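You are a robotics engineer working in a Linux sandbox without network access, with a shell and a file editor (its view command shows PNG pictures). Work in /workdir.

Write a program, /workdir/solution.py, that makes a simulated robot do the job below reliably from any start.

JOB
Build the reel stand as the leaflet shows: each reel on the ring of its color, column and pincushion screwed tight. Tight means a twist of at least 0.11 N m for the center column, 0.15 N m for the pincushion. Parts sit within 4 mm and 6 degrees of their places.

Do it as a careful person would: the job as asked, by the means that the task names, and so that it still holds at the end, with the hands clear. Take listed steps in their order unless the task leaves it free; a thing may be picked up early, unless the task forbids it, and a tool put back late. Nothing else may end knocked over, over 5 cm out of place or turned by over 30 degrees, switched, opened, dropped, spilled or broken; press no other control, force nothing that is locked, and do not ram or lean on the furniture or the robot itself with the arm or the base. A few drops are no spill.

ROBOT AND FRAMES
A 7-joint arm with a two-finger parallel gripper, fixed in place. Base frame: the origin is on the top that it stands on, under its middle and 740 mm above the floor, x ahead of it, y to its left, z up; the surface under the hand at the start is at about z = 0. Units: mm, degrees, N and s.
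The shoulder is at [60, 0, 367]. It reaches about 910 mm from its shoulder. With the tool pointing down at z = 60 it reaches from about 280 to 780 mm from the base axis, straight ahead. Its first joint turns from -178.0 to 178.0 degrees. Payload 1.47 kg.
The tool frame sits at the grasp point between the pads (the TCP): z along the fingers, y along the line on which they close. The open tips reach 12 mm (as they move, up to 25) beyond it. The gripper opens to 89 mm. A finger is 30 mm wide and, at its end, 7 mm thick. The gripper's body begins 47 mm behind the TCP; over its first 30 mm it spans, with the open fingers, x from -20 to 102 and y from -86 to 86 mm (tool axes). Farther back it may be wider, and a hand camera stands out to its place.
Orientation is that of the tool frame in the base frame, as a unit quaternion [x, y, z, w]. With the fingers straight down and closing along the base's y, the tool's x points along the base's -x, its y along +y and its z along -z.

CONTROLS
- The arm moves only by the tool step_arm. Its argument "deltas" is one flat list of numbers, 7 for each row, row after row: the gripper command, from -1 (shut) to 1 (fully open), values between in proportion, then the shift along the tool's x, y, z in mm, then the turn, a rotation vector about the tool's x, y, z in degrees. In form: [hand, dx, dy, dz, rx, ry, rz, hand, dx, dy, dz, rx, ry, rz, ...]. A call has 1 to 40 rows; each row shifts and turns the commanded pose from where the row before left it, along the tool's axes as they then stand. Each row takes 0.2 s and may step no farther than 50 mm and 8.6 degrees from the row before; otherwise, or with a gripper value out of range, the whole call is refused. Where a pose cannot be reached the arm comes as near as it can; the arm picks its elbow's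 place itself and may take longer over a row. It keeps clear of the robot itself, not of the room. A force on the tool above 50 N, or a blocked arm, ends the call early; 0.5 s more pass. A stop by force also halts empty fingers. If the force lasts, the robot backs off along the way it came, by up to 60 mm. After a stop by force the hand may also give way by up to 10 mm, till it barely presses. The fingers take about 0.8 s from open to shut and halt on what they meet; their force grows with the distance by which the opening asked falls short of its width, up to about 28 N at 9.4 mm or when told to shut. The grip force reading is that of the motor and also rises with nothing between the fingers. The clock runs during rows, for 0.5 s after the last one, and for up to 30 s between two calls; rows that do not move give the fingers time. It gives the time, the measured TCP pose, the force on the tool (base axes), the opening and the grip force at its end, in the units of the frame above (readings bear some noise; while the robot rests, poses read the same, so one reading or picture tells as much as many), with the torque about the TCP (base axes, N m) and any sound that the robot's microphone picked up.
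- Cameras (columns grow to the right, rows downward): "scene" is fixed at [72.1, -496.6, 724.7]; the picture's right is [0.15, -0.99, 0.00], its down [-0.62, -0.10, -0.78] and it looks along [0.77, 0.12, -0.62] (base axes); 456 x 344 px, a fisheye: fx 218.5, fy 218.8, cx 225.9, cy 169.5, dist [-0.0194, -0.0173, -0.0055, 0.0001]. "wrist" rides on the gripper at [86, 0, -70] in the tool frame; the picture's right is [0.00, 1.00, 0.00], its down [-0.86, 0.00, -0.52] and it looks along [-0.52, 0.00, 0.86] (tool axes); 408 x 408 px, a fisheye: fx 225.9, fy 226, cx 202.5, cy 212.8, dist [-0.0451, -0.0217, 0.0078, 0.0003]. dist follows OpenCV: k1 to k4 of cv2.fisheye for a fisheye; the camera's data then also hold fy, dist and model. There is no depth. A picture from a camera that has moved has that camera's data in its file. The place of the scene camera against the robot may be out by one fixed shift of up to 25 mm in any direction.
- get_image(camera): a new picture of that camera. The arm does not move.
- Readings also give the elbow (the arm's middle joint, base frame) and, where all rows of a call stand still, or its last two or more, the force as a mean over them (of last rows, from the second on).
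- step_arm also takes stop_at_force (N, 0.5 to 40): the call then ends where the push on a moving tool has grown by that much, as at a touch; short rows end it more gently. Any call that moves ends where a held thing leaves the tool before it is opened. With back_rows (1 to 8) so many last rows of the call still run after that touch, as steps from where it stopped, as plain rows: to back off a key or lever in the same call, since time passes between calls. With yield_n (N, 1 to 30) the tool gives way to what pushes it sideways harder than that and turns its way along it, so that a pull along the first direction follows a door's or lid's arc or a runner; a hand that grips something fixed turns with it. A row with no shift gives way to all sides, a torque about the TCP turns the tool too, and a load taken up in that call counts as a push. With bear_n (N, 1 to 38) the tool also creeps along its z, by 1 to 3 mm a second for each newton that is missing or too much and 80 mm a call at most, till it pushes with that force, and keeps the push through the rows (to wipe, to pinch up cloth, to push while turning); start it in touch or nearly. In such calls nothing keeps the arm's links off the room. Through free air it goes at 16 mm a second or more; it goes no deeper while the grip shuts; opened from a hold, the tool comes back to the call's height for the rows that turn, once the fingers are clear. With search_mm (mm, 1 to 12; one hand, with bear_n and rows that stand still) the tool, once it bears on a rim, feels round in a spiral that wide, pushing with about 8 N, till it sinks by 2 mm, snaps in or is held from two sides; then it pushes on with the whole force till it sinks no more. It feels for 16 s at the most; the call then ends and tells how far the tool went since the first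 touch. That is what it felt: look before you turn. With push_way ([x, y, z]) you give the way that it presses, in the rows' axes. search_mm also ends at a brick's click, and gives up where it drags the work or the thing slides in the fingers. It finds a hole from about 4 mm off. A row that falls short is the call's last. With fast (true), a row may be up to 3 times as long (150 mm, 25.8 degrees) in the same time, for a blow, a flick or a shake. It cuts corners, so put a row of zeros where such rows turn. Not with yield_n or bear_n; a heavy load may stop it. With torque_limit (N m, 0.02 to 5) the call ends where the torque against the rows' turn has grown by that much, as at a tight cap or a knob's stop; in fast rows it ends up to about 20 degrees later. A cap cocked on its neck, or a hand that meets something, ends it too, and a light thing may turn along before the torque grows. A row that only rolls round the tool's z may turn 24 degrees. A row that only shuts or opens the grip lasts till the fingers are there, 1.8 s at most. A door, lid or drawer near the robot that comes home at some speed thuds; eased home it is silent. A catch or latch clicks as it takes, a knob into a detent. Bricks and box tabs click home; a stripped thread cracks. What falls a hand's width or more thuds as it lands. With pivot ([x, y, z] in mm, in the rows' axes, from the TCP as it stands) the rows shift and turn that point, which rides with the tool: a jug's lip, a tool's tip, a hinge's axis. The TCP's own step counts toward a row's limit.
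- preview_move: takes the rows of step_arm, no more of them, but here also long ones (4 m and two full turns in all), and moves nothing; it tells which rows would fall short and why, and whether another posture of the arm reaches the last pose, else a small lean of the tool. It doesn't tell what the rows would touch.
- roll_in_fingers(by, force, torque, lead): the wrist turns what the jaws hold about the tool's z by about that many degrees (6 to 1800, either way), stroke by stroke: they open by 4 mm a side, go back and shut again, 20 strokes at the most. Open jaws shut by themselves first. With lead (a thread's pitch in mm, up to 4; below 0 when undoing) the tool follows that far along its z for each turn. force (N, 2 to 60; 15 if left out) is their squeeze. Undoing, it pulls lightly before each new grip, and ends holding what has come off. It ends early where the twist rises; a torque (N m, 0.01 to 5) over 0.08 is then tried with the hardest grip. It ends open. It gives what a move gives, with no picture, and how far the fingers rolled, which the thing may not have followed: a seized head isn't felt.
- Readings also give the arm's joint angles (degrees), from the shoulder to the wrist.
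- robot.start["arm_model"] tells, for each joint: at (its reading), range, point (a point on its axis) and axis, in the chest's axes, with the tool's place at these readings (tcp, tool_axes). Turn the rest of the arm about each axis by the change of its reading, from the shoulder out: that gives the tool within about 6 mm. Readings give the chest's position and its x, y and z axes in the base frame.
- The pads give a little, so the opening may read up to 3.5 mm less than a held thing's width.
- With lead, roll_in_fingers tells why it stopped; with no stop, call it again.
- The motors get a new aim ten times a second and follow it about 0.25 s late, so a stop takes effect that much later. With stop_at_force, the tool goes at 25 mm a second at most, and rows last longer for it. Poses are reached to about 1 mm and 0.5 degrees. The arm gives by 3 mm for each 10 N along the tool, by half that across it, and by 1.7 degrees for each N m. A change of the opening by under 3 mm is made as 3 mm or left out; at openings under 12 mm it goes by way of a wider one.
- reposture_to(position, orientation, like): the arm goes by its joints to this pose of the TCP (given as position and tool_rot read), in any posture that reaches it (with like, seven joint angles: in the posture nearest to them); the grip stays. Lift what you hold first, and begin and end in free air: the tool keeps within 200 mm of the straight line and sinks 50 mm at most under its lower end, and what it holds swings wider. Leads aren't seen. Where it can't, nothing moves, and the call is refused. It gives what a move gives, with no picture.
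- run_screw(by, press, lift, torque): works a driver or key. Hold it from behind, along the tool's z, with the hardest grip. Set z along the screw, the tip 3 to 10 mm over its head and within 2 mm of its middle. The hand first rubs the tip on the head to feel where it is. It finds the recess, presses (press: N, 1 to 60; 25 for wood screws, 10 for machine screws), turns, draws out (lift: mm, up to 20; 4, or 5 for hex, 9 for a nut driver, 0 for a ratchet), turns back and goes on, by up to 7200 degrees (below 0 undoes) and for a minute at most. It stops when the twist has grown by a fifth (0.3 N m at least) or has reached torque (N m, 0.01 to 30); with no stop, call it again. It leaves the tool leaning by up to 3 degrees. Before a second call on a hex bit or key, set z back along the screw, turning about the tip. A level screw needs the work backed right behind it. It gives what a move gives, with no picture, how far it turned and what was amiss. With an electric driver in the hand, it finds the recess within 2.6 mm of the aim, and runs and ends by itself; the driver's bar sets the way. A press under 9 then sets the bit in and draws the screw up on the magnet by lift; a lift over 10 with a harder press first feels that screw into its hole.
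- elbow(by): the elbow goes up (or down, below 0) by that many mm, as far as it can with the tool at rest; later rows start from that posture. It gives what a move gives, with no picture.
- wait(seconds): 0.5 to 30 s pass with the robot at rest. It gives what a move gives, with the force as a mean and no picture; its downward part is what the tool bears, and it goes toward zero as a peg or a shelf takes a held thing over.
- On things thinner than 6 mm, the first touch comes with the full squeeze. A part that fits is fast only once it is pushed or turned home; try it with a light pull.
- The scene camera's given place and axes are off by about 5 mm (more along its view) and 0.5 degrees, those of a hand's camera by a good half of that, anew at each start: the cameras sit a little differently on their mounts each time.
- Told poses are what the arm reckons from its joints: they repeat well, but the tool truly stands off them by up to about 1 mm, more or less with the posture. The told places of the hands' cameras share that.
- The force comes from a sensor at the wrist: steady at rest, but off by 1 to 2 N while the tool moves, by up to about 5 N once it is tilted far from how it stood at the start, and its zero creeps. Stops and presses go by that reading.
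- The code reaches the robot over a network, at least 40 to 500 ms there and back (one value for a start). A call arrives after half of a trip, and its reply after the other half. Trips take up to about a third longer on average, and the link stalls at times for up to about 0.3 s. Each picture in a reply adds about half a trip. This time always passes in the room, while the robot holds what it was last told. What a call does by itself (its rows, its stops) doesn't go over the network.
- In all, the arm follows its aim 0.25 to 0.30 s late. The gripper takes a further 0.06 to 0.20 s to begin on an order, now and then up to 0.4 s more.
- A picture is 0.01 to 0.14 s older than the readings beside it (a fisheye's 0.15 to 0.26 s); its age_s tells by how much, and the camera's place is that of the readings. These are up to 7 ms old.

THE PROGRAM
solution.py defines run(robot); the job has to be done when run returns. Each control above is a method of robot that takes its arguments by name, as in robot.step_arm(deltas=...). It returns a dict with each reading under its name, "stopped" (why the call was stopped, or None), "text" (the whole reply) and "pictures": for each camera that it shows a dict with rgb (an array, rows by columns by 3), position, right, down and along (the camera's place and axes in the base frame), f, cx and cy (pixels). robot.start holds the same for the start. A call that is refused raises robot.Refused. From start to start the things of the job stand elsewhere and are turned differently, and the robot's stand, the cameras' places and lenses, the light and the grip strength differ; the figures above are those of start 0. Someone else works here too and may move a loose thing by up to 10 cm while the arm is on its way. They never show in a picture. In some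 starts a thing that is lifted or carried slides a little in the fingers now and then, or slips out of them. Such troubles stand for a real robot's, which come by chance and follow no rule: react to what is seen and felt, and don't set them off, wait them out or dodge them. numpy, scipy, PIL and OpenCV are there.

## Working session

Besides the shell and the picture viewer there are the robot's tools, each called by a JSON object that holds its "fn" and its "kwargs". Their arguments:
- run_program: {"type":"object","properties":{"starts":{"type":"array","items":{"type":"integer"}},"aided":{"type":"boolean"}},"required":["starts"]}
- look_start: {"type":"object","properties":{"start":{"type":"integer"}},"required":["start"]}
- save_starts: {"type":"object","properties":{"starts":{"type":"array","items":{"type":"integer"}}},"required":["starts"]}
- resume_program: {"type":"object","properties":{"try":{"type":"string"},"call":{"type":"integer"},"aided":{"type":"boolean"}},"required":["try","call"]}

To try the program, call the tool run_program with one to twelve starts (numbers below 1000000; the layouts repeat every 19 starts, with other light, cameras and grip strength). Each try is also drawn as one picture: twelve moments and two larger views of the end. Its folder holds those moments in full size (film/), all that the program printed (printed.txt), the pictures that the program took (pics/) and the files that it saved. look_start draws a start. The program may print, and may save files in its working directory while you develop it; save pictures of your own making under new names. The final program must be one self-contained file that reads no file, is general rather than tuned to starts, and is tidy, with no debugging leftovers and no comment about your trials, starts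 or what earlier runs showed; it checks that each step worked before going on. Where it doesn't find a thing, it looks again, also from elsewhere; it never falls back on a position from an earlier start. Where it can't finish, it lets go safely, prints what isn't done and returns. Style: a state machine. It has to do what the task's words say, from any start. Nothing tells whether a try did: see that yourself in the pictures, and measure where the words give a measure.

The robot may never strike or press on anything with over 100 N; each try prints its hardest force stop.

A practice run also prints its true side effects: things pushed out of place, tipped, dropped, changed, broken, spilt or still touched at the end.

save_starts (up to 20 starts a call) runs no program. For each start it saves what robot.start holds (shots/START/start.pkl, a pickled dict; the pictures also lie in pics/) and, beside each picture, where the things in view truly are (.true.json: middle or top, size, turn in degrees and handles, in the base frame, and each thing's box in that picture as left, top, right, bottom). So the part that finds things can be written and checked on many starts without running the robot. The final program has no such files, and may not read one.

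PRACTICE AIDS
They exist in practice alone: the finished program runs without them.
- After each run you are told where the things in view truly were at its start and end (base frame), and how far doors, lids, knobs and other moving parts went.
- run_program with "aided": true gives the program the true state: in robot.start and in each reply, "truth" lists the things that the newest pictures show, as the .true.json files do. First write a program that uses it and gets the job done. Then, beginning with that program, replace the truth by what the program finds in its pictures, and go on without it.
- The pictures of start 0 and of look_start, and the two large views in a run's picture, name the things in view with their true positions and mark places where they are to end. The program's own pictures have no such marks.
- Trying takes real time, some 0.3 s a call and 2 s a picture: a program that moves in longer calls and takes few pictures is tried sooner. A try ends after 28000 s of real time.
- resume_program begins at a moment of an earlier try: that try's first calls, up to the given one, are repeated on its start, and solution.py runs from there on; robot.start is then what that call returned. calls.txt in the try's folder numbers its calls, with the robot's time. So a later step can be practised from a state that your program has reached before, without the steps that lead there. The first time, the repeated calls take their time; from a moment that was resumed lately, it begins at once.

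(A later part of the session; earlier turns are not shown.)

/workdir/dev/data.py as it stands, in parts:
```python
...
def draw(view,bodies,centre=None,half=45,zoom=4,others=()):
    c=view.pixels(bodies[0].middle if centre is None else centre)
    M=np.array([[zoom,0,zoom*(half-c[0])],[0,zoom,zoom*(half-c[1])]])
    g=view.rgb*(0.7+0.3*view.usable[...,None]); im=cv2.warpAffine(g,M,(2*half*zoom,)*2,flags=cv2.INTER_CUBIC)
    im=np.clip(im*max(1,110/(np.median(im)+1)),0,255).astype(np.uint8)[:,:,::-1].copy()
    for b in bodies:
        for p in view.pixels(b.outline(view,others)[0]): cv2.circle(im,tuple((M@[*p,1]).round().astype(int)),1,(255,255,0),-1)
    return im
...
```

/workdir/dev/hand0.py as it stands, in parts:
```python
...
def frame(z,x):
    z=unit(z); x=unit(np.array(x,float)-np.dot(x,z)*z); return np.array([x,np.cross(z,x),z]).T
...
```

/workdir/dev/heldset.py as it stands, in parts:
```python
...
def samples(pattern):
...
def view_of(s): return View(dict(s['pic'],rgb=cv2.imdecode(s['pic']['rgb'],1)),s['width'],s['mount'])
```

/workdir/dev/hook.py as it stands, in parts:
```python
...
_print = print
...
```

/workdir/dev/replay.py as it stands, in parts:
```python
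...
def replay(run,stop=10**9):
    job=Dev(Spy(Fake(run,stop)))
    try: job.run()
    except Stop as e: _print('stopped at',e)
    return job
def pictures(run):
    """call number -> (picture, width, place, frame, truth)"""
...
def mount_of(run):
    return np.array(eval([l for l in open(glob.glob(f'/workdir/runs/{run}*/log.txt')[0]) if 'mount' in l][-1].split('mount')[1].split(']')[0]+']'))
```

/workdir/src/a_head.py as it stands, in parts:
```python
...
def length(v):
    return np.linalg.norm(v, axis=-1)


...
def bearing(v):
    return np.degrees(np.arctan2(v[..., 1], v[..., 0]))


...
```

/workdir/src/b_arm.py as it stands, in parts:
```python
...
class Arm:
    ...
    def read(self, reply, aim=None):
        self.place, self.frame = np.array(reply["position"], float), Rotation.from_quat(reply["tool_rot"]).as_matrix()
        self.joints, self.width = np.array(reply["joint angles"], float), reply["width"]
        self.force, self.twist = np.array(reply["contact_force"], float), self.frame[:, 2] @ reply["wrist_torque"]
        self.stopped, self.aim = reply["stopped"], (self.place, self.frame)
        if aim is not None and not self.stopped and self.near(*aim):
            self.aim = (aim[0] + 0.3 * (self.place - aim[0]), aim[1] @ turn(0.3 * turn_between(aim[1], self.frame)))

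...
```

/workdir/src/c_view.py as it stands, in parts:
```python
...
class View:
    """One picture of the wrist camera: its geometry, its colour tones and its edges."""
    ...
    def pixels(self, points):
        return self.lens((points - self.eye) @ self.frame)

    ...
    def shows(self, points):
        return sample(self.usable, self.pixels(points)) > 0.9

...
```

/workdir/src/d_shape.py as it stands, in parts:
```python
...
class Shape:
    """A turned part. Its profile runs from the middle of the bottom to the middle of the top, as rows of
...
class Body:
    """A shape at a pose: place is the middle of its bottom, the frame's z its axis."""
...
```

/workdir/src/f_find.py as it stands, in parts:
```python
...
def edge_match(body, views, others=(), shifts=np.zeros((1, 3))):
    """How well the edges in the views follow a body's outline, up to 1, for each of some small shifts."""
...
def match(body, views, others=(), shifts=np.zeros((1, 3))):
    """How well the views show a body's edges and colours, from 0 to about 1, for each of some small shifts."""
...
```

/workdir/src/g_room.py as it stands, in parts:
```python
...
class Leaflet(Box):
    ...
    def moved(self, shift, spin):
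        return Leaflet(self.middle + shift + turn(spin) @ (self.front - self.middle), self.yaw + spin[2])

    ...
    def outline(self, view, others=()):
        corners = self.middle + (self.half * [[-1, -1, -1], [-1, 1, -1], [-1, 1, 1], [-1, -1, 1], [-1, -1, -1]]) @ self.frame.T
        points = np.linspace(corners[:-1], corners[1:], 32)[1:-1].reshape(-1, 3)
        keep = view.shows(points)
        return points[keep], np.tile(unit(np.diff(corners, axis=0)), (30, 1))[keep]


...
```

```bash
cd /workdir; ls runs | tail -30; cat dev/s.sh dev/l.sh dev/heldset.py dev/replay.py; ls runs/021_start10 | head; cat tmp/ed.py
```

```text
013_start51
013_start52
013_start53
013_start55
013_start57
014_start2
015_start2
016_start0
017_start35
018_start0
018_start35
019_start0
019_start35
019_start4
020_start1
020_start19
020_start2
020_start3
020_start5
020_start6
020_start7
020_start8
021_start10
021_start11
021_start2
021_start5
021_start7
021_start9
022_start10
023_start9
#!/bin/sh
# short view of a run's log
for r in "$@"; do for f in /workdir/runs/$r*/log.txt; do echo "== $f" | cut -d/ -f4
grep -E "^##|REFUSED|Trace|Error|cpu|heard|sound|purpose [12]|passed its|blocked|leav" $f | grep -v "mouth.*above -\?[0-3]\.[0-9]*$" | sed 's/ mm and / /; s/ degrees off//; s/: in place,/ ok/; s/rod for the/rod/; s/^## //; s/  */ /g; s/ ok [0-2]\.[0-9] [0-2]\.[0-9]/ ok/; s/tightened with //; s/^ *held.*purpose/P/' | cut -c1-90 | uniq -c | sed 's/^ *1 //; s/^ *//' | tr '\n' ';'; echo; done; done
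#!/bin/sh
# l.sh run pattern lines
awk "/$2/{p=1} p" /workdir/runs/$1*/log.txt | grep -v "match refit_loose" | sed 's/: the force on the tool changed by as much as was aske\?d\?//; s/stop step_arm stopped in/stop/; s/-0\. /0 /g; s/0\. /0 /g; s/-\?0\.\]/0]/g; s/  */ /g; s/true in tool/tt/' | cut -c1-150 | head -${3:-30}
exec(open('/workdir/dev/replay.py').read())
ST={s.name:s for s in leaflet_steps()}
def samples(pattern):
    for f in sorted(glob.glob(f'/workdir/runs/{pattern}/held.pkl')):
        run=f.split('/')[-2]; H=pickle.load(open(f,'rb'))
        if not H: continue
        P=pictures(run+'/..'+'/'+run) if 0 else None
        fk=Fake.__new__(Fake); fk.start,fk.rec=pickle.load(open(f.replace('held','rec'),'rb')); n=0; last=fk.start; want={h[0]:h for h in H}
        for name,r in fk.rec:
            if isinstance(r,str): continue
            n+=1
            if 'width' in r: last=r
            if n in want:
                _,nm,pl,fr,mount,later=want[n]; p=r['pictures']['wrist']; place=np.array(last['position']); frame=Rotation.from_quat(last['tool_rot']).as_matrix()
                held=Body(ST[nm].shape,pl,fr); part=held.carried(place,frame); L=[t for t in r['truth'] if t['name']==TN.get(held.shape.name,'cotton reel')]
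                if not L: continue
                t=min(L,key=lambda t: length(part.middle-t['centre']))
                yield dict(run=run,n=n,step=ST[nm],held=held,part=part,place=place,frame=frame,width=last['width'],later=later,off=(t['centre']-part.middle)@frame,tilt=t['tilt'],pic=p,mount=mount)
def view_of(s): return View(dict(s['pic'],rgb=cv2.imdecode(s['pic']['rgb'],1)),s['width'],s['mount'])
"""replay(run) runs the current source on the recorded replies; stop=call number raises Stop and returns the job."""
import sys,os,glob,pickle; os.environ['REPLAY']='1'
sys.path.insert(0,'/workdir/dev'); from mont import mont
exec(''.join(open(f).read() for f in sorted(glob.glob('/workdir/src/*.py'))+['/workdir/dev/hook.py']))
exec(open('/workdir/dev/data.py').read().split("def draw")[1].split("NAMES")[0].join(["def draw",""]))
class Stop(BaseException): pass
class Fake:
    class Refused(Exception): pass
    def __init__(s,run,stop=10**9):
        s.start,s.rec=pickle.load(open(glob.glob(f'/workdir/runs/{run}*/rec.pkl')[0],'rb')); s.k=0; s.n=0; s.stop=stop
    def __getattr__(s,name):
        def call(**k):
            if s.n>=s.stop or s.k>=len(s.rec) or s.rec[s.k][0]!=name: raise Stop(f'{s.n} {name}')
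            r=s.rec[s.k][1]; s.k+=1
            if isinstance(r,str): raise s.Refused(r)
            s.n+=1
            if r.get('pictures'): r=dict(r,pictures={c:dict(p,rgb=cv2.imdecode(p['rgb'],1)) for c,p in r['pictures'].items()})
            return r
        return call
def replay(run,stop=10**9):
    job=Dev(Spy(Fake(run,stop)))
    try: job.run()
    except Stop as e: _print('stopped at',e)
    return job
def pictures(run):
    """call number -> (picture, width, place, frame, truth)"""
    f=Fake(run); out={}; n=0; last=f.start
    for name,r in f.rec:
        if isinstance(r,str): continue
        n+=1
        if 'width' in r: last=r
        if r.get('pictures'):
            p=r['pictures']['wrist']; out[n]=(dict(p,rgb=cv2.imdecode(p['rgb'],1)),last['width'],np.array(last['position']),Rotation.from_quat(last['tool_rot']).as_matrix(),r.get('truth'))
    return out
def mount_of(run):
    return np.array(eval([l for l in open(glob.glob(f'/workdir/runs/{run}*/log.txt')[0]) if 'mount' in l][-1].split('mount')[1].split(']')[0]+']'))
calls.txt
film
film.png
held.pkl
log.txt
pics
printed.txt
rec.pkl
solution.py
import sys
def sub(f,a,b,n=1):
    p='/workdir/'+(f if '/' in f else 'src/'+f+'.py'); s=open(p).read()
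    assert s.count(a)>=1,('missing',f,a[:60]); assert n==0 or s.count(a)==n,('count',s.count(a),a[:60])
    open(p,'w').write(s.replace(a,b))
def between(f,a,z,b):
    p='/workdir/'+(f if '/' in f else 'src/'+f+'.py'); s=open(p).read()
    i=s.index(a); j=s.index(z,i+len(a)); open(p,'w').write(s[:i]+b+s[j:])
```

View /workdir/start0/pics/000_scene.png

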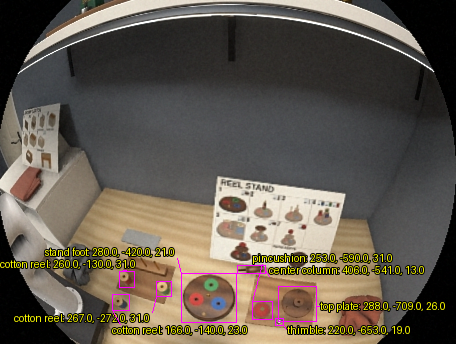

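```bash
cd /workdir/tmp; export OMP_NUM_THREADS=1 OPENBLAS_NUM_THREADS=1; cat t15.py | head -30; cat > t16.py <<'E'
exec(open('/workdir/dev/heldset.py').read())
import json
out=[]
for f in sorted(glob.glob('/workdir/runs/02[01]_*/held.pkl')):
    run=f.split('/')[-2]
    P=None
    for s in samples(run):
        if s['step'].shape is not PLATE: continue
        if P is None: P=pictures(run)
        t=[t for t in P[s['n']][4] if t['name']=='top plate'][0]
        v=view_of(s); part=s['part'].moved(s['frame']@s['off'])
        ty=[t[k] for k in t if k in('turn','yaw')][0]
        err=(ty+90-bearing(part.frame[:,0])+60)%120-60
        sp=np.arange(-20,20.1,1)
        sc=[match(s['part'].moved(0,k*part.axis),[v])[0] for k in sp]
        _print(run,s['n'],s['later'],'off',s['off'],'true spin %.1f'%err,'best',sp[np.argmax(sc)],'%.2f %.2f'%(max(sc),sc[20]), t['tilt'])
        if not s['later']:
            out.append(v.rgb.astype(np.uint8))
cv2.imwrite('/workdir/tmp/m.png',np.hstack(out[:3])[...,::-1])
E
python3 t16.py
```

```text
exec(open('/workdir/dev/replay.py').read())
def yaw(b): return float(bearing(b.frame[:,0]))
def ty(s,n): return [t['yaw'] for t in s.robot.truth if t['name']==n]
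rs=Dev.refit_stand; rh=Dev.refit_held; pk=Dev.pick
def refit_stand(s,*a):
    r=rs(s,*a); t=ty(s,'stand foot')
    if t: OUT.append(f'{s.step.name[:2] if s.steps else ""}{(yaw(s.room.stand.foot)-90-t[0]+180)%360-180:.0f}')
    return r
def refit_held(s,v):
    p=rh(s,v)
    if p.shape is PLATE: OUT.append(f'P{(yaw(p)-90-ty(s,"top plate")[0]+60)%120-60:.0f}/{ty(s,"top plate")[0]:.0f}')
    return p
def pick(s):
    if s.part.shape is PLATE: OUT.append(f'pick{(yaw(s.part)-90-ty(s,"top plate")[0]+60)%120-60:.0f}')
    return pk(s)
Dev.refit_stand=refit_stand; Dev.refit_held=refit_held; Dev.pick=pick
OUT=[]; replay(sys.argv[1],int(sys.argv[2])); _print(*OUT[-24:])
020_start19 536 0 off [0.6 0.8 0.2] true spin -0.1 best 0.0 0.88 0.88 0
020_start19 539 1 off [ 0.4  1.  -0.1] true spin -0.1 best 0.0 0.83 0.83 0
020_start19 546 1 off [-0.   0.9  0.4] true spin -0.2 best 0.0 0.69 0.69 0
020_start19 577 0 off [ 0.1  0.1 -0. ] true spin -0.8 best -1.0 0.88 0.88 0
020_start19 582 1 off [-0.  -0.1 -0.1] true spin -0.6 best -1.0 0.90 0.89 0
020_start19 585 1 off [ 0.3 -1.   0.1] true spin -1.1 best -1.0 0.90 0.90 0
020_start6 612 0 off [-0.3  0.1 -0. ] true spin -0.7 best 0.0 0.88 0.88 0
020_start6 617 1 off [-0.5 -0.7 -0.3] true spin 0.0 best 0.0 0.90 0.90 0
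020_start6 620 1 off [-0.6  0.3  0.1] true spin 0.1 best -1.0 0.88 0.88 0
020_start8 582 0 off [ 0.  -0.1 -0. ] true spin -0.3 best 0.0 0.84 0.84 0
020_start8 587 1 off [-0.3 -0.5  0.1] true spin -0.3 best -1.0 0.91 0.91 0
020_start8 590 1 off [-0.1 -0.2  0.1] true spin 0.3 best 1.0 0.90 0.90 0
021_start10 687 0 off [ 0.2 -0.4 -0.1] true spin -0.2 best 0.0 0.89 0.89 0
021_start10 692 1 off [ 0.2  0.4 -0.3] true spin -6.9 best -6.0 0.88 0.80 0
021_start10 695 1 off [-0.4 -0.3 -0. ] true spin -6.4 best -7.0 0.90 0.80 1
021_start10 701 1 off [-0.5 -0.1 -0.3] true spin -6.1 best -7.0 0.89 0.80 5
021_start10 704 1 off [0.8 0.2 1.8] true spin -7.1 best -5.0 0.58 0.54 7
021_start10 707 1 off [0.3 0.5 2.3] true spin -7.4 best -7.0 0.46 0.42 1
021_start10 710 1 off [0.2 0.6 2.5] true spin -6.9 best -8.0 0.46 0.42 1
021_start10 716 1 off [0.3 0.2 1.8] true spin -7.0 best -8.0 0.48 0.44 6
021_start10 719 1 off [0.5 0.  1.7] true spin -6.9 best -4.0 0.55 0.53 7
021_start10 722 1 off [ 0.9 -0.2  4.9] true spin -6.5 best -13.0 0.27 0.26 0
021_start10 725 1 off [ 0.8 -0.1  5.2] true spin -6.5 best -13.0 0.28 0.25 0
021_start10 731 1 off [0.7 0.2 4.7] true spin -7.1 best -13.0 0.30 0.28 7
021_start10 734 1 off [1.3 0.3 4.9] true spin -6.9 best -13.0 0.33 0.31 7
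021_start10 737 1 off [ 0.6 -0.   5.1] true spin -7.1 best -14.0 0.31 0.30 1
021_start10 740 1 off [0.7 0.4 5.4] true spin -6.6 best -14.0 0.29 0.27 1
021_start10 746 1 off [ 1.  -0.3  4.3] true spin -6.9 best -14.0 0.30 0.27 7
021_start10 749 1 off [0.9 0.3 5.5] true spin -7.0 best -14.0 0.27 0.24 7
021_start10 752 1 off [ 0.6 -0.   5. ] true spin -7.1 best -14.0 0.29 0.29 0
021_start10 755 1 off [0.9 0.5 5.1] true spin -7.1 best -14.0 0.27 0.24 1
021_start10 761 1 off [0.9 0.1 5. ] true spin -7.2 best -13.0 0.29 0.26 7
021_start10 764 1 off [ 0.5 -0.1  4.8] true spin -6.9 best -13.0 0.24 0.22 7
021_start10 767 1 off [1.  0.5 4.7] true spin -6.9 best -13.0 0.34 0.33 1
021_start10 770 1 off [ 0.3 -0.3  5. ] true spin -6.9 best -14.0 0.30 0.29 0
021_start10 776 1 off [0.7 0.4 5.2] true spin -7.1 best -13.0 0.25 0.24 8
021_start10 779 1 off [ 1.3 -0.1  4.9] true spin -6.9 best -13.0 0.29 0.27 7
021_start10 782 1 off [ 1.  -0.7  4.9] true spin -6.9 best -13.0 0.26 0.25 1
021_start10 785 1 off [ 1.  -0.2  5. ] true spin -7.4 best -14.0 0.27 0.24 0
021_start10 791 1 off [ 0.4 -0.1  5.5] true spin -7.0 best -14.0 0.28 0.26 7
021_start10 794 1 off [ 1.3 -0.2  5.2] true spin -6.8 best -13.0 0.28 0.27 8
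021_start10 797 1 off [ 1.2 -0.6  5.3] true spin -7.3 best -14.0 0.28 0.27 0
021_start10 800 1 off [ 1.  -0.2  4.5] true spin -7.3 best -14.0 0.25 0.24 0
021_start10 806 1 off [1.1 0.6 4.6] true spin -7.1 best -15.0 0.24 0.23 7
021_start10 809 1 off [ 0.8 -0.3  5.2] true spin -6.8 best -13.0 0.33 0.31 7
021_start10 812 1 off [ 1.  -0.4  4.9] true spin -6.6 best -13.0 0.32 0.32 0
021_start10 815 1 off [1.  0.3 5.2] true spin -6.6 best -14.0 0.28 0.26 0
021_start10 821 1 off [ 1.1 -0.   4.7] true spin -7.2 best -14.0 0.26 0.25 7
021_start10 824 1 off [ 1.1 -0.3  4.9] true spin -6.9 best -13.0 0.24 0.23 7
021_start10 827 1 off [ 1.2 -0.1  4.8] true spin -7.3 best -14.0 0.29 0.28 0
021_start10 830 1 off [ 0.9 -0.4  4.7] true spin -7.3 best -13.0 0.30 0.28 0
021_start10 836 1 off [ 1.2 -0.4  4.7] true spin -7.0 best -15.0 0.27 0.25 7
021_start10 839 1 off [ 0.9 -0.4  4.7] true spin -6.9 best -14.0 0.30 0.27 8
021_start10 842 1 off [ 0.7 -0.1  4.8] true spin -7.3 best -14.0 0.29 0.28 0
021_start10 845 1 off [0.9 0.2 5.4] true spin -6.9 best -13.0 0.31 0.30 0
021_start10 851 1 off [1.1 0.1 4.9] true spin -7.2 best -15.0 0.26 0.24 7
021_start10 854 1 off [0.6 0.  4.5] true spin -6.9 best -13.0 0.29 0.27 7
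021_start10 857 1 off [0.7 0.  5.4] true spin -7.0 best -13.0 0.28 0.27 1
021_start10 860 1 off [1.4 0.3 4.9] true spin -7.0 best -14.0 0.26 0.24 1
021_start10 868 1 off [ 1.7 -0.3  5.5] true spin -6.5 best -14.0 0.27 0.26 1
021_start10 871 1 off [ 1.5 -0.6  5.2] true spin -6.5 best -14.0 0.24 0.23 1
021_start10 877 1 off [0.9 0.4 5.2] true spin -7.0 best -13.0 0.27 0.25 7
021_start10 880 1 off [ 1.  -0.5  5.4] true spin -6.9 best -13.0 0.31 0.28 7
021_start10 883 1 off [ 1.5 -0.5  5.4] true spin -6.8 best -14.0 0.27 0.26 0
021_start10 886 1 off [ 1.1 -0.1  4.9] true spin -7.2 best -14.0 0.26 0.24 0
021_start10 892 1 off [1.2 0.1 4.6] true spin -6.9 best -14.0 0.28 0.26 7
021_start10 895 1 off [1.7 0.3 4.7] true spin -7.1 best -14.0 0.23 0.21 7
021_start10 898 1 off [1.7 0.1 5.3] true spin -6.9 best -14.0 0.25 0.25 0
021_start10 901 1 off [ 1.7 -0.   4.9] true spin -6.9 best -15.0 0.27 0.24 0
021_start10 907 1 off [ 1.7 -0.5  4.4] true spin -7.1 best -14.0 0.27 0.25 7
021_start10 910 1 off [1.2 0.3 4.7] true spin -6.9 best -13.0 0.25 0.23 7
021_start10 913 1 off [0.8 0.  5.3] true spin -6.5 best -15.0 0.24 0.23 0
021_start10 916 1 off [1.3 0.1 5. ] true spin -6.5 best -14.0 0.24 0.23 0
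021_start10 922 1 off [ 1.2 -0.5  4.7] true spin -7.1 best -14.0 0.25 0.23 7
021_start10 925 1 off [ 1.4 -0.   4.7] true spin -7.0 best -13.0 0.26 0.24 7
021_start10 928 1 off [ 1.2 -0.1  5.5] true spin -7.4 best -15.0 0.23 0.22 0
021_start10 931 1 off [ 1.5 -0.5  4.8] true spin -7.4 best -14.0 0.22 0.20 0
021_start10 937 1 off [ 1.3 -0.4  5.5] true spin -6.9 best -15.0 0.24 0.22 8
021_start10 940 1 off [1.9 0.4 4.8] true spin -6.8 best -13.0 0.28 0.25 8
021_start10 943 1 off [ 1.2 -0.4  5.1] true spin -7.1 best -15.0 0.26 0.25 1
021_start10 946 1 off [1.8 0.1 4.9] true spin -6.6 best -14.0 0.24 0.22 1
021_start10 952 1 off [ 1.4 -0.9  4.5] true spin -6.9 best -14.0 0.24 0.22 7
021_start10 955 1 off [1.3 0.4 4.8] true spin -6.8 best -14.0 0.24 0.21 7
021_start10 958 1 off [ 1.2 -0.3  5.4] true spin -6.9 best -15.0 0.28 0.26 1
021_start10 961 1 off [ 1.7 -0.3  4.9] true spin -6.4 best -14.0 0.25 0.23 0
021_start10 967 1 off [ 1.1 -0.5  4.4] true spin -7.0 best -14.0 0.29 0.28 8
021_start10 1018 0 off [-0.2 -0.2 -0.8] true spin 1.3 best 0.0 0.88 0.88 23
021_start10 1024 1 off [ 0.7 -0.3 -0.2] true spin -7.1 best -7.0 0.86 0.81 0
021_start10 1027 1 off [ 1.  -0.1 -0.1] true spin -7.1 best -8.0 0.86 0.81 1
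021_start10 1033 1 off [ 0.5 -0.5 -0.6] true spin -7.0 best -7.0 0.81 0.75 5
021_start10 1036 1 off [2.4 0.  1.9] true spin -5.1 best -14.0 0.27 0.26 18
021_start10 1039 1 off [ 2.5 -0.1  2. ] true spin -6.5 best -16.0 0.26 0.24 2
021_start10 1042 1 off [ 2.8 -0.1  2.2] true spin -6.6 best -15.0 0.26 0.23 1
021_start10 1048 1 off [ 2.3 -0.3  2.7] true spin -7.1 best -8.0 0.29 0.26 5
021_start10 1051 1 off [ 3.  -0.2  2.2] true spin -5.2 best -14.0 0.27 0.25 19
021_start10 1054 1 off [2.1 0.3 2.8] true spin -6.9 best -16.0 0.28 0.25 2
021_start10 1057 1 off [ 2.8 -0.3  2.6] true spin -6.4 best -16.0 0.24 0.22 2
021_start10 1063 1 off [ 2.1 -0.2  2.5] true spin -7.0 best 6.0 0.28 0.26 6
021_start10 1066 1 off [ 2.7 -0.1  1.8] true spin -5.0 best 16.0 0.28 0.26 20
021_start10 1069 1 off [3.  0.2 2.4] true spin -6.5 best -14.0 0.25 0.22 2
021_start10 1072 1 off [2.6 0.4 2.6] true spin -6.6 best -17.0 0.25 0.22 2
021_start10 1078 1 off [ 2.5 -0.   2.6] true spin -6.8 best -16.0 0.26 0.23 6
021_start10 1081 1 off [3.1 0.4 2.2] true spin -5.2 best -14.0 0.26 0.24 20
021_start10 1084 1 off [ 3.2 -0.1  2.5] true spin -6.5 best -16.0 0.23 0.20 2
021_start10 1087 1 off [ 2.9 -0.5  2.8] true spin -6.9 best 5.0 0.24 0.22 2
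021_start10 1093 1 off [ 2.1 -0.1  2.6] true spin -6.9 best -14.0 0.29 0.27 4
021_start10 1096 1 off [ 2.4 -0.2  2. ] true spin -5.1 best -14.0 0.27 0.25 21
021_start10 1099 1 off [ 2.9 -0.3  2.6] true spin -7.3 best -13.0 0.22 0.19 4
021_start10 1102 1 off [3.  0.4 2.5] true spin -7.3 best -16.0 0.25 0.22 3
021_start10 1108 1 off [3.2 0.  2.8] true spin -6.7 best 6.0 0.26 0.24 4
021_start10 1111 1 off [2.2 0.1 2. ] true spin -5.0 best -13.0 0.27 0.25 20
021_start10 1114 1 off [2.8 0.  3. ] true spin -6.6 best -16.0 0.19 0.15 3
021_start10 1117 1 off [2.6 0.1 2.8] true spin -6.5 best -14.0 0.27 0.24 3
021_start10 1123 1 off [ 2.8 -0.6  2.4] true spin -6.7 best -16.0 0.22 0.18 7
021_start10 1126 1 off [ 3.3 -0.5  2.8] true spin -5.3 best -16.0 0.25 0.23 17
021_start10 1129 1 off [3.2 0.2 2.1] true spin -7.3 best -13.0 0.23 0.21 0
021_start10 1132 1 off [ 2.7 -0.6  2.4] true spin -6.9 best -16.0 0.22 0.19 0
021_start10 1138 1 off [2.8 0.3 2.5] true spin -7.0 best -16.0 0.22 0.19 7
021_start10 1141 1 off [ 2.9 -0.6  2.5] true spin -5.2 best 6.0 0.26 0.24 17
021_start10 1144 1 off [ 3.  -0.3  2.6] true spin -6.6 best -14.0 0.21 0.19 0
021_start10 1147 1 off [3.4 0.3 2.4] true spin -6.5 best -17.0 0.19 0.17 0
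021_start10 1153 1 off [ 3.4 -0.   2.3] true spin -7.1 best -16.0 0.24 0.21 8
021_start10 1156 1 off [ 3.5 -0.3  2.7] true spin -5.2 best 16.0 0.22 0.21 17
021_start10 1159 1 off [3.2 0.2 2.8] true spin -7.1 best -17.0 0.23 0.19 0
021_start10 1162 1 off [ 2.9 -0.3  2.4] true spin -6.6 best -17.0 0.22 0.19 0
021_start10 1168 1 off [3.6 0.2 2.4] true spin -6.9 best -17.0 0.22 0.20 8
021_start10 1171 1 off [ 5.1 -0.1  7.9] true spin -6.0 best 16.0 0.21 0.19 14
021_start10 1174 1 off [ 4.9 -0.   7.6] true spin -6.9 best -17.0 0.19 0.17 3
021_start10 1177 1 off [ 5.  -0.5  7.5] true spin -7.1 best -17.0 0.18 0.16 0
021_start10 1183 1 off [5.5 0.  8.3] true spin -6.7 best -17.0 0.24 0.22 11
021_start10 1186 1 off [5.5 0.  7.4] true spin -5.3 best 14.0 0.16 0.15 14
021_start10 1189 1 off [5.4 0.4 8.2] true spin -7.2 best 15.0 0.17 0.16 0
021_start10 1192 1 off [4.4 0.1 8.1] true spin -6.6 best -17.0 0.18 0.16 0
021_start10 1200 1 off [5.4 0.2 8.6] true spin -7.2 best 14.0 0.18 0.17 1
021_start10 1203 1 off [ 5.1 -0.2  8. ] true spin -7.1 best 6.0 0.18 0.16 1
021_start10 1209 1 off [ 5.4 -0.1  8.6] true spin -5.1 best 14.0 0.20 0.19 26
021_start10 1213 1 off [5.1 0.  8.4] true spin -6.3 best 17.0 0.15 0.14 14
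021_start10 1216 1 off [5.2 0.5 8.2] true spin -7.1 best 4.0 0.16 0.15 0
021_start10 1219 1 off [4.9 0.4 8.1] true spin -6.6 best 4.0 0.16 0.16 1
021_start10 1225 1 off [ 5.6 -0.5  8.4] true spin -4.1 best 11.0 0.19 0.18 27
021_start10 1230 1 off [ 5.3 -0.4  8.1] true spin -6.2 best 13.0 0.13 0.12 13
021_start10 1233 1 off [6.1 0.2 8.2] true spin -7.0 best 4.0 0.16 0.15 1
021_start10 1236 1 off [ 4.8 -0.1  8.8] true spin -7.0 best 13.0 0.17 0.15 1
021_start10 1242 1 off [ 5.4 -0.2  8.5] true spin -4.0 best -16.0 0.19 0.18 27
021_start10 1246 1 off [5.6 0.1 9.2] true spin -6.3 best 6.0 0.13 0.12 13
021_start10 1249 1 off [5.2 0.3 8.5] true spin -7.0 best 6.0 0.16 0.16 1
021_start10 1252 1 off [5.9 0.1 8.1] true spin -6.7 best 14.0 0.15 0.14 1
021_start10 1258 1 off [ 6.  -0.3  8.4] true spin -5.0 best 5.0 0.17 0.17 27
021_start10 1262 1 off [ 5.7 -0.4  8. ] true spin -6.3 best 5.0 0.14 0.13 13
021_start10 1265 1 off [ 5.8 -0.4  8.8] true spin -7.4 best -18.0 0.16 0.15 1
021_start10 1268 1 off [5.7 0.3 8.5] true spin -7.0 best -18.0 0.16 0.14 1
021_start10 1274 1 off [5.4 0.5 8.9] true spin -4.5 best 12.0 0.18 0.18 26
021_start10 1279 1 off [ 5.8 -0.4  8.9] true spin -6.1 best 6.0 0.13 0.12 14
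021_start2 812 0 off [ 0.2  0.5 -0. ] true spin -0.5 best 0.0 0.83 0.83 0
021_start2 818 1 off [ 0.7  0.5 -0.3] true spin -0.2 best 0.0 0.87 0.87 0
021_start2 821 1 off [-0.   0.8  0.2] true spin -0.1 best -1.0 0.88 0.88 0
021_start5 717 0 off [-0.6  0.3 -0. ] true spin 0.1 best 0.0 0.88 0.88 0
021_start5 723 1 off [-0.5  0.3 -0. ] true spin 0.1 best -1.0 0.86 0.86 0
021_start5 726 1 off [-0.1 -0.   0.1] true spin -0.3 best -1.0 0.90 0.89 0
021_start7 633 0 off [ 0.4  0.1 -0. ] true spin 4.0 best 5.0 0.75 0.66 0
021_start7 639 1 off [ 0.  -0.1 -0.6] true spin 4.6 best 4.0 0.89 0.80 0
021_start7 642 1 off [-0.7 -0.1 -0. ] true spin 4.1 best 4.0 0.88 0.81 0
021_start7 648 1 off [-0.4 -0.3  0. ] true spin 4.0 best 4.0 0.84 0.77 5
021_start7 651 1 off [-0.7 -0.3  0.2] true spin 4.6 best 4.0 0.86 0.78 8
021_start7 654 1 off [-0.4 -0.1 -0. ] true spin 3.9 best 4.0 0.88 0.82 1
021_start7 657 1 off [-0.8 -0.3  0.2] true spin 4.4 best 4.0 0.88 0.83 0
021_start7 663 1 off [-0.5  0.1 -0. ] true spin 4.1 best 4.0 0.86 0.80 4
021_start7 666 1 off [-0.2 -0.4  0.3] true spin 3.9 best 4.0 0.86 0.79 8
021_start7 669 1 off [-0.   0.3 -0.4] true spin 4.6 best 4.0 0.87 0.80 1
021_start7 672 1 off [-0.1 -0.4 -0. ] true spin 4.5 best 4.0 0.88 0.81 1
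021_start7 678 1 off [-0.1 -0.2 -0.4] true spin 4.1 best 4.0 0.83 0.77 5
021_start7 681 1 off [-1.   0.2 -0.5] true spin 3.9 best 6.0 0.84 0.78 8
021_start7 684 1 off [-0.8 -0.3  0.2] true spin 4.1 best 4.0 0.88 0.80 1
021_start7 687 1 off [-0.1  0.6  0.2] true spin 4.1 best 4.0 0.88 0.81 1
021_start7 693 1 off [-0.5  0.1 -0.1] true spin 4.0 best 4.0 0.83 0.77 5
021_start7 696 1 off [-0.7  0.  -0.6] true spin 3.7 best 4.0 0.84 0.77 9
021_start7 699 1 off [-0.6 -0.2 -0. ] true spin 3.9 best 4.0 0.88 0.81 1
021_start7 702 1 off [-0.5 -0.   0.1] true spin 4.4 best 4.0 0.88 0.81 1
021_start7 708 1 off [-0.2  0.3 -0.2] true spin 3.8 best 4.0 0.85 0.79 5
021_start7 711 1 off [-0.2 -0.2  0.5] true spin 3.9 best 4.0 0.86 0.80 9
021_start7 714 1 off [-0.5 -0.4  0.4] true spin 3.9 best 4.0 0.88 0.81 1
021_start7 717 1 off [-0.4  0.   0.2] true spin 3.9 best 4.0 0.88 0.82 1
021_start7 723 1 off [-0.  -0.3 -0.4] true spin 4.3 best 4.0 0.84 0.78 5
021_start7 726 1 off [ 0.1  0.1 -0.7] true spin 3.7 best 4.0 0.86 0.78 9
021_start7 729 1 off [-0.6  0.1 -0.4] true spin 3.7 best 4.0 0.89 0.82 0
021_start7 732 1 off [ 0.1  0.2 -0.3] true spin 3.6 best 5.0 0.86 0.80 0
021_start7 738 1 off [ 0.2 -0.1 -0.7] true spin 4.1 best 4.0 0.85 0.78 5
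021_start7 741 1 off [-0.7 -0.5 -0.4] true spin 3.8 best 4.0 0.85 0.79 8
021_start7 744 1 off [-0.5 -0.7 -0. ] true spin 3.7 best 4.0 0.88 0.82 1
021_start7 747 1 off [0.2 0.4 0.1] true spin 3.7 best 4.0 0.89 0.83 0
021_start7 753 1 off [ 0.2  0.1 -0.5] true spin 4.1 best 4.0 0.87 0.80 5
021_start7 756 1 off [-0.  -0.1 -0.2] true spin 3.8 best 4.0 0.86 0.78 8
021_start7 759 1 off [-0.5 -0.6 -0.2] true spin 3.8 best 4.0 0.88 0.80 1
021_start7 762 1 off [-0.4  0.1  0.2] true spin 4.3 best 4.0 0.87 0.80 1
021_start7 768 1 off [-0.4  0.2 -0.1] true spin 3.8 best 4.0 0.84 0.77 5
021_start7 771 1 off [-0.2 -0.1  0.3] true spin 4.5 best 4.0 0.86 0.79 8
021_start7 774 1 off [ 0.3 -0.3 -0.2] true spin 3.6 best 4.0 0.88 0.81 0
021_start7 777 1 off [-0.3  0.3 -0. ] true spin 4.1 best 4.0 0.87 0.81 0
021_start7 783 1 off [ 0.6  0.1 -0.4] true spin 4.3 best 4.0 0.84 0.78 5
021_start7 786 1 off [ 0.  -0.3 -0.3] true spin 3.8 best 5.0 0.87 0.79 8
021_start7 789 1 off [-0.4 -0.1 -0.3] true spin 3.7 best 4.0 0.86 0.80 0
021_start7 792 1 off [-0.1  0.1  0.1] true spin 3.7 best 4.0 0.87 0.81 0
021_start7 798 1 off [-0.5  0.2 -0.7] true spin 4.0 best 4.0 0.82 0.75 5
021_start7 801 1 off [-0.   0.1  0.3] true spin 3.7 best 4.0 0.86 0.78 8
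021_start7 804 1 off [ 0.2  0.1 -0.1] true spin 3.7 best 4.0 0.86 0.80 1
021_start7 807 1 off [0.2 0.4 0.3] true spin 4.2 best 4.0 0.86 0.80 0
021_start7 815 1 off [ 0.1 -0.3 -0.1] true spin 3.7 best 4.0 0.88 0.81 0
021_start7 818 1 off [-0.8 -0.1 -0. ] true spin 4.2 best 5.0 0.87 0.81 0
021_start9 633 0 off [-0.4 -0.1 -0. ] true spin -4.6 best -5.0 0.90 0.80 0
021_start9 638 1 off [-0.5 -0.2  0.5] true spin -4.2 best -4.0 0.92 0.87 0
021_start9 641 1 off [-0.1 -0.1  0.4] true spin -4.2 best -4.0 0.91 0.86 0
```

```bash
cd /workdir/tmp; export OMP_NUM_THREADS=1 OPENBLAS_NUM_THREADS=1; cat ../dev/data.py | sed -n '/def draw/,/NAMES/p'; cat ../dev/mont.py; cat > t17.py <<'E'
exec(open('/workdir/dev/heldset.py').read())
ims=[]
for s in samples('02[01]_*'):
    if s['step'].shape is not CUSHION: continue
    v=view_of(s); part=s['part'].moved(s['frame']@s['off'])
    _print(s['run'],s['n'],s['later'],s['off'],s['tilt'],'%.2f %.2f'%(match(s['part'],[v])[0],match(part,[v])[0]))
    if s['later'] and len(ims)<3 and s['run'] not in [r for r,_ in ims]:
        im=cv2.resize(v.rgb.astype(np.uint8),None,fx=2,fy=2,interpolation=cv2.INTER_CUBIC)
        for p in v.pixels(part.outline(v)[0]): cv2.circle(im,tuple(((p+.5)*2-.5).round().astype(int)),1,(0,255,255),-1)
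        ims.append((s['run'],im[260:720,200:620]))
cv2.imwrite('m.png',np.hstack([i for _,i in ims])[...,::-1])
E
python3 t17.py | head -30
```

```text
def draw(view,bodies,centre=None,half=45,zoom=4,others=()):
    c=view.pixels(bodies[0].middle if centre is None else centre)
    M=np.array([[zoom,0,zoom*(half-c[0])],[0,zoom,zoom*(half-c[1])]])
    g=view.rgb*(0.7+0.3*view.usable[...,None]); im=cv2.warpAffine(g,M,(2*half*zoom,)*2,flags=cv2.INTER_CUBIC)
    im=np.clip(im*max(1,110/(np.median(im)+1)),0,255).astype(np.uint8)[:,:,::-1].copy()
    for b in bodies:
        for p in view.pixels(b.outline(view,others)[0]): cv2.circle(im,tuple((M@[*p,1]).round().astype(int)),1,(255,255,0),-1)
    return im
def ortho(view,o,ex,ey,w,h,res,img=None):
    X,Y=np.meshgrid(np.arange(-w,w,res),np.arange(-h,h,res))
    return sample(view.rgb if img is None else img,view.pixels(np.array(o)+X[...,None]*np.array(ex)+Y[...,None]*np.array(ey)))
def bgr(a): return np.clip(a,0,255).astype(np.uint8)[:,:,::-1].copy()
NAMES={'cotton reel':None,'brass rod':ROD,'center column':COLUMN,'top plate':PLATE,'pincushion':CUSHION,'thimble':THIMBLE}
import sys,cv2,numpy as np
def mont(files,out,cols=3,s=1.5,crop=None):
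    ims=[]
    for f in files:
        im=cv2.imread(f) if isinstance(f,str) else f
        if crop: im=im[crop[1]:crop[3],crop[0]:crop[2]]
        im=cv2.resize(im,None,fx=s,fy=s,interpolation=cv2.INTER_CUBIC)
        if isinstance(f,str): cv2.putText(im,f.split('/')[-1][:-4],(3,16),0,0.55,(0,255,255),1)
        ims.append(im)
    H=max(i.shape[0] for i in ims);W=max(i.shape[1] for i in ims)
    ims=[cv2.copyMakeBorder(i,0,H-i.shape[0],0,W-i.shape[1],0) for i in ims]
    while len(ims)%cols: ims.append(ims[0]*0)
    cv2.imwrite(out,np.vstack([np.hstack(ims[k:k+cols]) for k in range(0,len(ims),cols)]))
if __name__=='__main__':
    cols=int(sys.argv[1]);s=float(sys.argv[2]);crop=eval(sys.argv[3])
    mont(sys.argv[4:],'tmp/a.png',cols,s,crop)
020_start19 622 0 [ 1.7 -0.7 -0.5] 0 0.81 0.74
020_start19 627 1 [ 1.4  0.7 -0.2] 0 0.77 0.67
020_start19 630 1 [ 1.2  0.4 -0.3] 0 0.73 0.65
020_start19 635 1 [1.  0.4 0.3] 0 0.72 0.60
020_start19 640 1 [ 1.4 -0.2 -0.4] 0 0.76 0.67
020_start19 643 1 [ 1.2 -0.1  0.6] 0 0.74 0.59
020_start6 656 0 [ 1.2 -0.3 -0.5] 0 0.85 0.80
020_start6 661 1 [ 1.4 -0.7  0.3] 0 0.90 0.72
020_start6 664 1 [ 0.8 -0.5  0.3] 0 0.86 0.76
020_start6 669 1 [ 1.  -0.4  0.2] 0 0.88 0.77
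020_start8 626 0 [ 1.2  0.2 -0.5] 0 0.77 0.72
020_start8 631 1 [ 0.9 -0.2  0.5] 0 0.77 0.62
020_start8 634 1 [ 1.2 -0.2  0.3] 0 0.73 0.57
020_start8 639 1 [ 0.3 -0.3 -0.2] 0 0.74 0.73
021_start2 860 0 [ 1.8  0.  -1.6] 0 0.59 0.61
021_start2 864 1 [ 1.5 -0.1 -0.9] 0 0.48 0.47
021_start2 871 1 [ 1.7  0.2 -1. ] 0 0.39 0.39
021_start5 817 0 [ 1.1 -0.  -0.5] 0 0.80 0.76
021_start5 822 1 [ 1.7 -0.2  0.5] 0 0.77 0.54
021_start5 825 1 [ 2.1 -0.2  0.5] 0 0.82 0.57
021_start7 855 0 [ 2.7 -0.1 -0.5] 0 0.76 0.63
021_start7 861 1 [ 1.9  0.6 -0.6] 0 0.84 0.67
021_start7 864 1 [ 2.1  0.2 -0.5] 0 0.81 0.65
021_start7 869 1 [ 2.7 -0.1 -0.6] 0 0.82 0.61
021_start7 874 1 [ 2.4 -0.1  0.1] 0 0.84 0.59
021_start7 877 1 [ 1.9 -0.6 -0.1] 0 0.83 0.63
021_start7 882 1 [ 2.1 -0.6  0.1] 0 0.80 0.58
021_start7 885 1 [ 2.3 -0.4 -0.2] 0 0.83 0.61
021_start9 677 0 [ 1.2 -0.1 -0.5] 0 0.74 0.68
021_start9 682 1 [ 1.1  0.3 -0.6] 0 0.69 0.64
```

View /workdir/tmp/m.png

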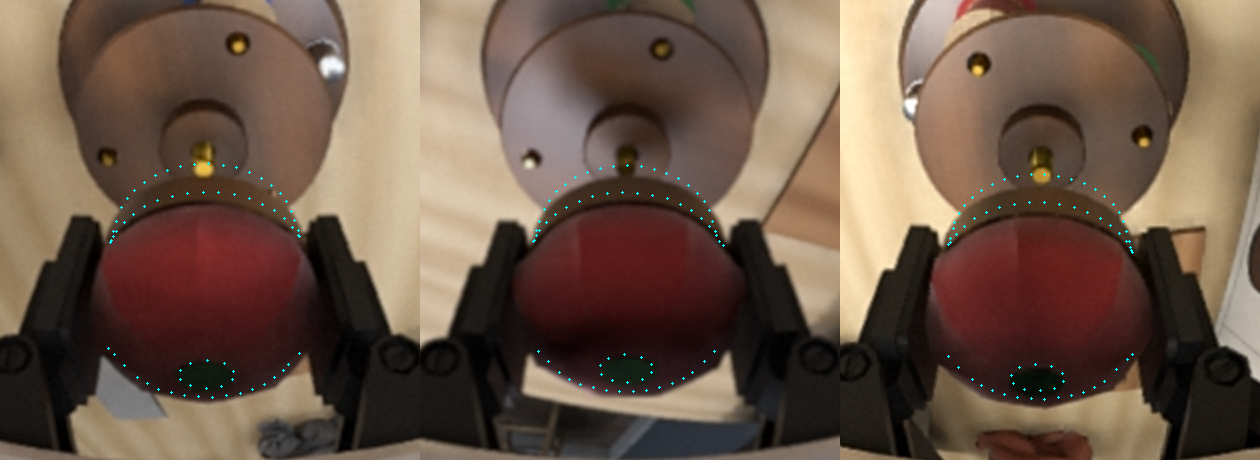

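```bash
cd /workdir/tmp; export OMP_NUM_THREADS=1 OPENBLAS_NUM_THREADS=1; cat > t18.py <<'E'
exec(open('/workdir/dev/replay.py').read())
data=[]
for run in ['020_start19','020_start6','020_start8','021_start5','021_start7','021_start9']:
    P=pictures(run); m=mount_of(run); got=[]
    for n,(p,w,pl,fr,tr) in P.items():
        for t in tr or []:
            if t['name']=='pincushion' and t['tilt']==0 and length(np.array(p['position'])-t['centre'])<230: got.append((n,t))
    for n,t in got[-14:]:
        p,w,*_=P[n]; v=View(p,w,m)
        if v.shows(np.array(t['centre'],float)): data.append((v,np.array(t['centre'],float)))
_print(len(data),t)
def shape(x):
    return Shape('c',[(0,0,BROWN),(x[0],0,BROWN),(x[1],x[2],RED),(x[3],x[4],RED),(x[5],x[6],RED),(x[7],x[8],RED),(x[9],x[10],GREEN),(0,x[11],0)],(RED,26*UP,14),[],.8)
def score(x):
    S=shape(x); return np.mean([edge_match(Body(S,c-x[12]*UP),[v])[0] for v,c in data])
x=np.array([25.3,25.8,13,28,22,26,31,19,39,5.8,44,45,22.5]); best=score(x); _print(best)
for st in (1.5,1.5,.7,.7,.3):
    for k in range(len(x)):
        for d in (st,-st):
            while 1:
                y=x.copy(); y[k]+=d
                if k==12: y[[2,4,6,8,10,11]]+=d
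                s=score(y)
                if s>best+1e-3: best,x=s,y
                else: break
    _print(round(best,3),x)
S=shape(x); far=[d for d in data if length(d[0].eye-d[1])>150]
cv2.imwrite('m.png',np.vstack([np.hstack([draw(v,[Body(S,c-x[12]*UP)],half=50,zoom=3) for v,c in far[k::len(far)//4][:4]]) for k in (0,2)]))
E
time python3 t18.py
```

```text
84 {'name': 'pincushion', 'centre': [330.0, -280.0, 127.0], 'size': [56.0, 56.0, 45.0], 'yaw': -20.0, 'tilt': 0, 'foot_top_z': [104.0, 149.0]}
0.39517113726963127
0.505 [22.3 22.8 13.  28.  20.5 27.5 28.  22.  37.5  5.8 44.  43.5 21. ]
0.533 [23.8 24.3 13.  28.  17.5 27.5 25.  22.  34.5  5.8 41.  40.5 18. ]
0.575 [25.2 25.7 11.6 27.3 16.1 27.5 23.6 22.  32.4  5.8 38.9 38.4 16.6]
0.592 [25.9 25.  10.9 27.3 15.4 27.5 22.9 22.  31.7  5.8 38.2 37.7 15.9]
0.594 [25.9 25.  10.9 27.3 15.4 27.5 22.9 22.3 31.7  5.8 38.2 37.7 15.9]
real	0m20.707s
user	0m18.819s
sys	0m1.565s
```

View /workdir/tmp/m.png

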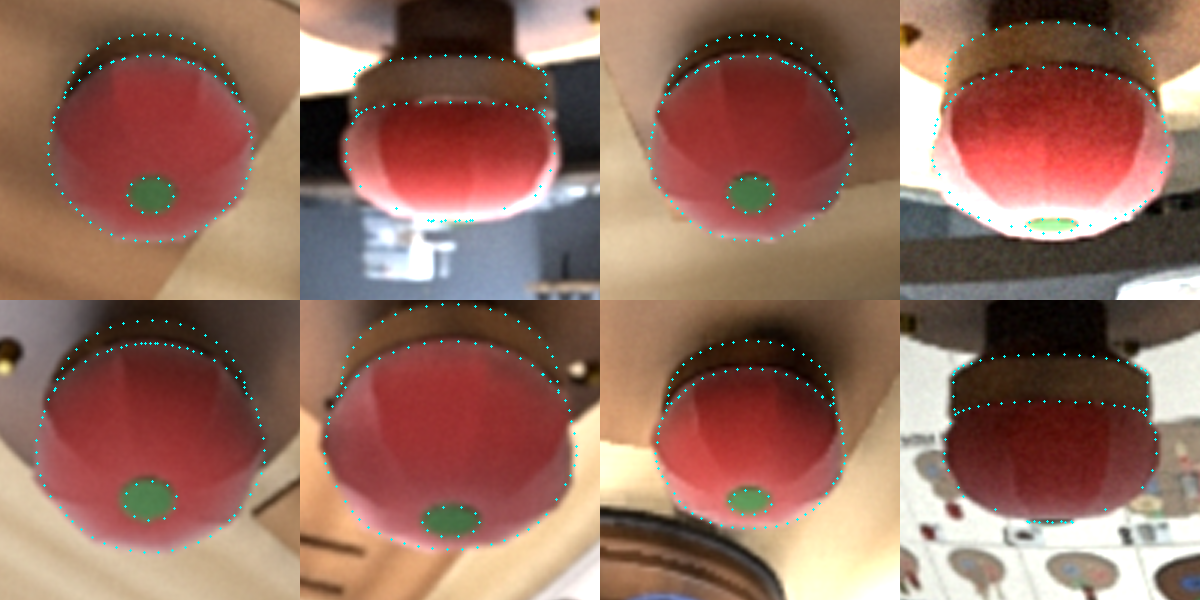

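```bash
cd /workdir/tmp; export OMP_NUM_THREADS=1 OPENBLAS_NUM_THREADS=1; python3 - <<'E'
s=open('t18.py').read()
s=s.replace("[(0,0,BROWN),(x[0],0,BROWN),","[(0,0,BROWN),(x[12],0,BROWN),(x[0],x[13],BROWN),").replace("c-x[12]*UP","c-22.5*UP").replace("if k==12: y[[2,4,6,8,10,11]]+=d","pass")
s=s.replace("[25.3,25.8,13,28,22,26,31,19,39,5.8,44,45,22.5]","[25.5,25,17.5,27.3,22,27.5,29.5,22.3,38.3,5.8,44.5,45,20,6.6]").replace("(1.5,1.5,.7,.7,.3)","(1,.5,.5,.3)")
open('t18.py','w').write(s)
E
python3 t18.py
```

```text
84 {'name': 'pincushion', 'centre': [330.0, -280.0, 127.0], 'size': [56.0, 56.0, 45.0], 'yaw': -20.0, 'tilt': 0, 'foot_top_z': [104.0, 149.0]}
0.5597744262325071
0.594 [26.5 25.  17.5 27.3 22.  27.5 29.5 22.3 38.3  5.8 44.5 44.  16.   7.6]
0.594 [26.5 25.  17.5 27.3 22.  27.5 29.5 22.3 38.3  5.8 44.5 44.  16.   7.6]
0.594 [26.5 25.  17.5 27.3 22.  27.5 29.5 22.3 38.3  5.8 44.5 44.  16.   7.6]
0.594 [26.5 25.  17.5 27.3 22.  27.5 29.5 22.3 38.3  5.8 44.5 44.  16.   7.6]
```

View /workdir/tmp/m.png

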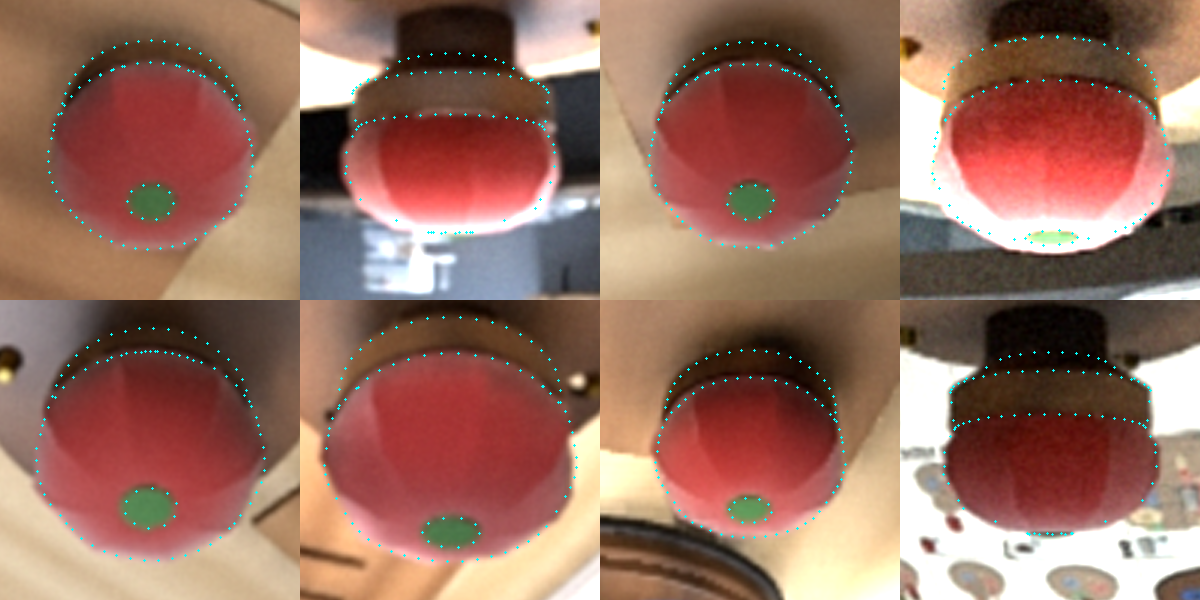

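```bash
cd /workdir; for r in runs/02[01]_*; do echo -n "$(basename $r): "; awk '/begin_step top plate/{exit} /^  rods/{l=$0} END{print l}' $r/log.txt | sed 's/T\[[^]]*\]//g; s/  */ /g'; done; for r in runs/02[01]_*; do echo -n "$(basename $r): "; awk '/begin_step top plate/{p=1} /begin_step pinc/{p=0} p&&/lower:/{printf "%s ", $NF}' $r/log.txt | cut -c1-100; echo -n " | cushion: "; awk '/begin_step pinc/{p=1} p&&/lower:/{printf "%s ", $NF}' $r/log.txt | cut -c1-80; echo; done | tr -s '\n'
```

```text
020_start1:  rods [-0.2 -0.2] tilt 0/0 [-0.5 -1.9] tilt 1/1 [-2. -0.1] tilt 1/1
020_start19:  rods [-1.9 -0. ] tilt 1/1 [ 0.2 -0.3] tilt 0/0 [0.2 0.6] tilt 0/0
020_start2: 
020_start3:  rods [0. 0.] tilt 0/0 [ 2. -4.4] tilt 3/0 [-0.4 -0.2] tilt 0/0
020_start5: 
020_start6:  rods [ 0.3 -0.1] tilt 0/0 [-0.6 -0.1] tilt 0/0 [2.2 2.1] tilt 2/2
020_start7: 
020_start8:  rods [-0.2 0.1] tilt 0/0 [-0.7 -0.2] tilt 0/0 [-0.1 0. ] tilt 0/0
021_start10:  rods [-0.2 0.3] tilt 0/0 [-0.4 0.1] tilt 0/0 [ 0.3 -0. ] tilt 0/0
021_start11: 
021_start2:  rods [-0. -0.2] tilt 0/0 [-0.2 0.1] tilt 0/0 [-0.2 0.6] tilt 0/1
021_start5:  rods [-0.6 -0.1] tilt 0/0 [ 0. -0.3] tilt 0/0 [-0.1 -0.1] tilt 0/0
021_start7:  rods [-0.1 0.2] tilt 0/0 [-3. 0.1] tilt 2/3 [0.3 0.2] tilt 0/0
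021_start9:  rods [-0.2 0.1] tilt 0/0 [-0.2 -0.3] tilt 0/0 [-0. -0.4] tilt 0/0
020_start1:  | cushion: 
020_start19: 0.29 
 | cushion: 4.20 3.90 0.20 
020_start2:  | cushion: 
020_start3:  | cushion: 
020_start5:  | cushion: 
020_start6: -0.01 
 | cushion: 4.20 0.40 
020_start7:  | cushion: 
020_start8: 0.09 
 | cushion: 4.00 0.10 
021_start10: 10.60 10.39 29.76 30.17 29.16 30.18 30.17 30.36 30.17 30.18 30.18 30.17 11.15 11.25 29.75 29.64 29.8
 | cushion: 
021_start11:  | cushion: 
021_start2: 0.28 
 | cushion: 
021_start5: 0.11 
 | cushion: 0.30 
021_start7: 10.69 10.19 11.19 29.80 30.01 11.00 28.70 29.81 30.01 30.01 29.91 30.01 0.01 
 | cushion: 4.60 4.50 4.50 0.00 
021_start9: 0.18 
 | cushion: -0.30 
```

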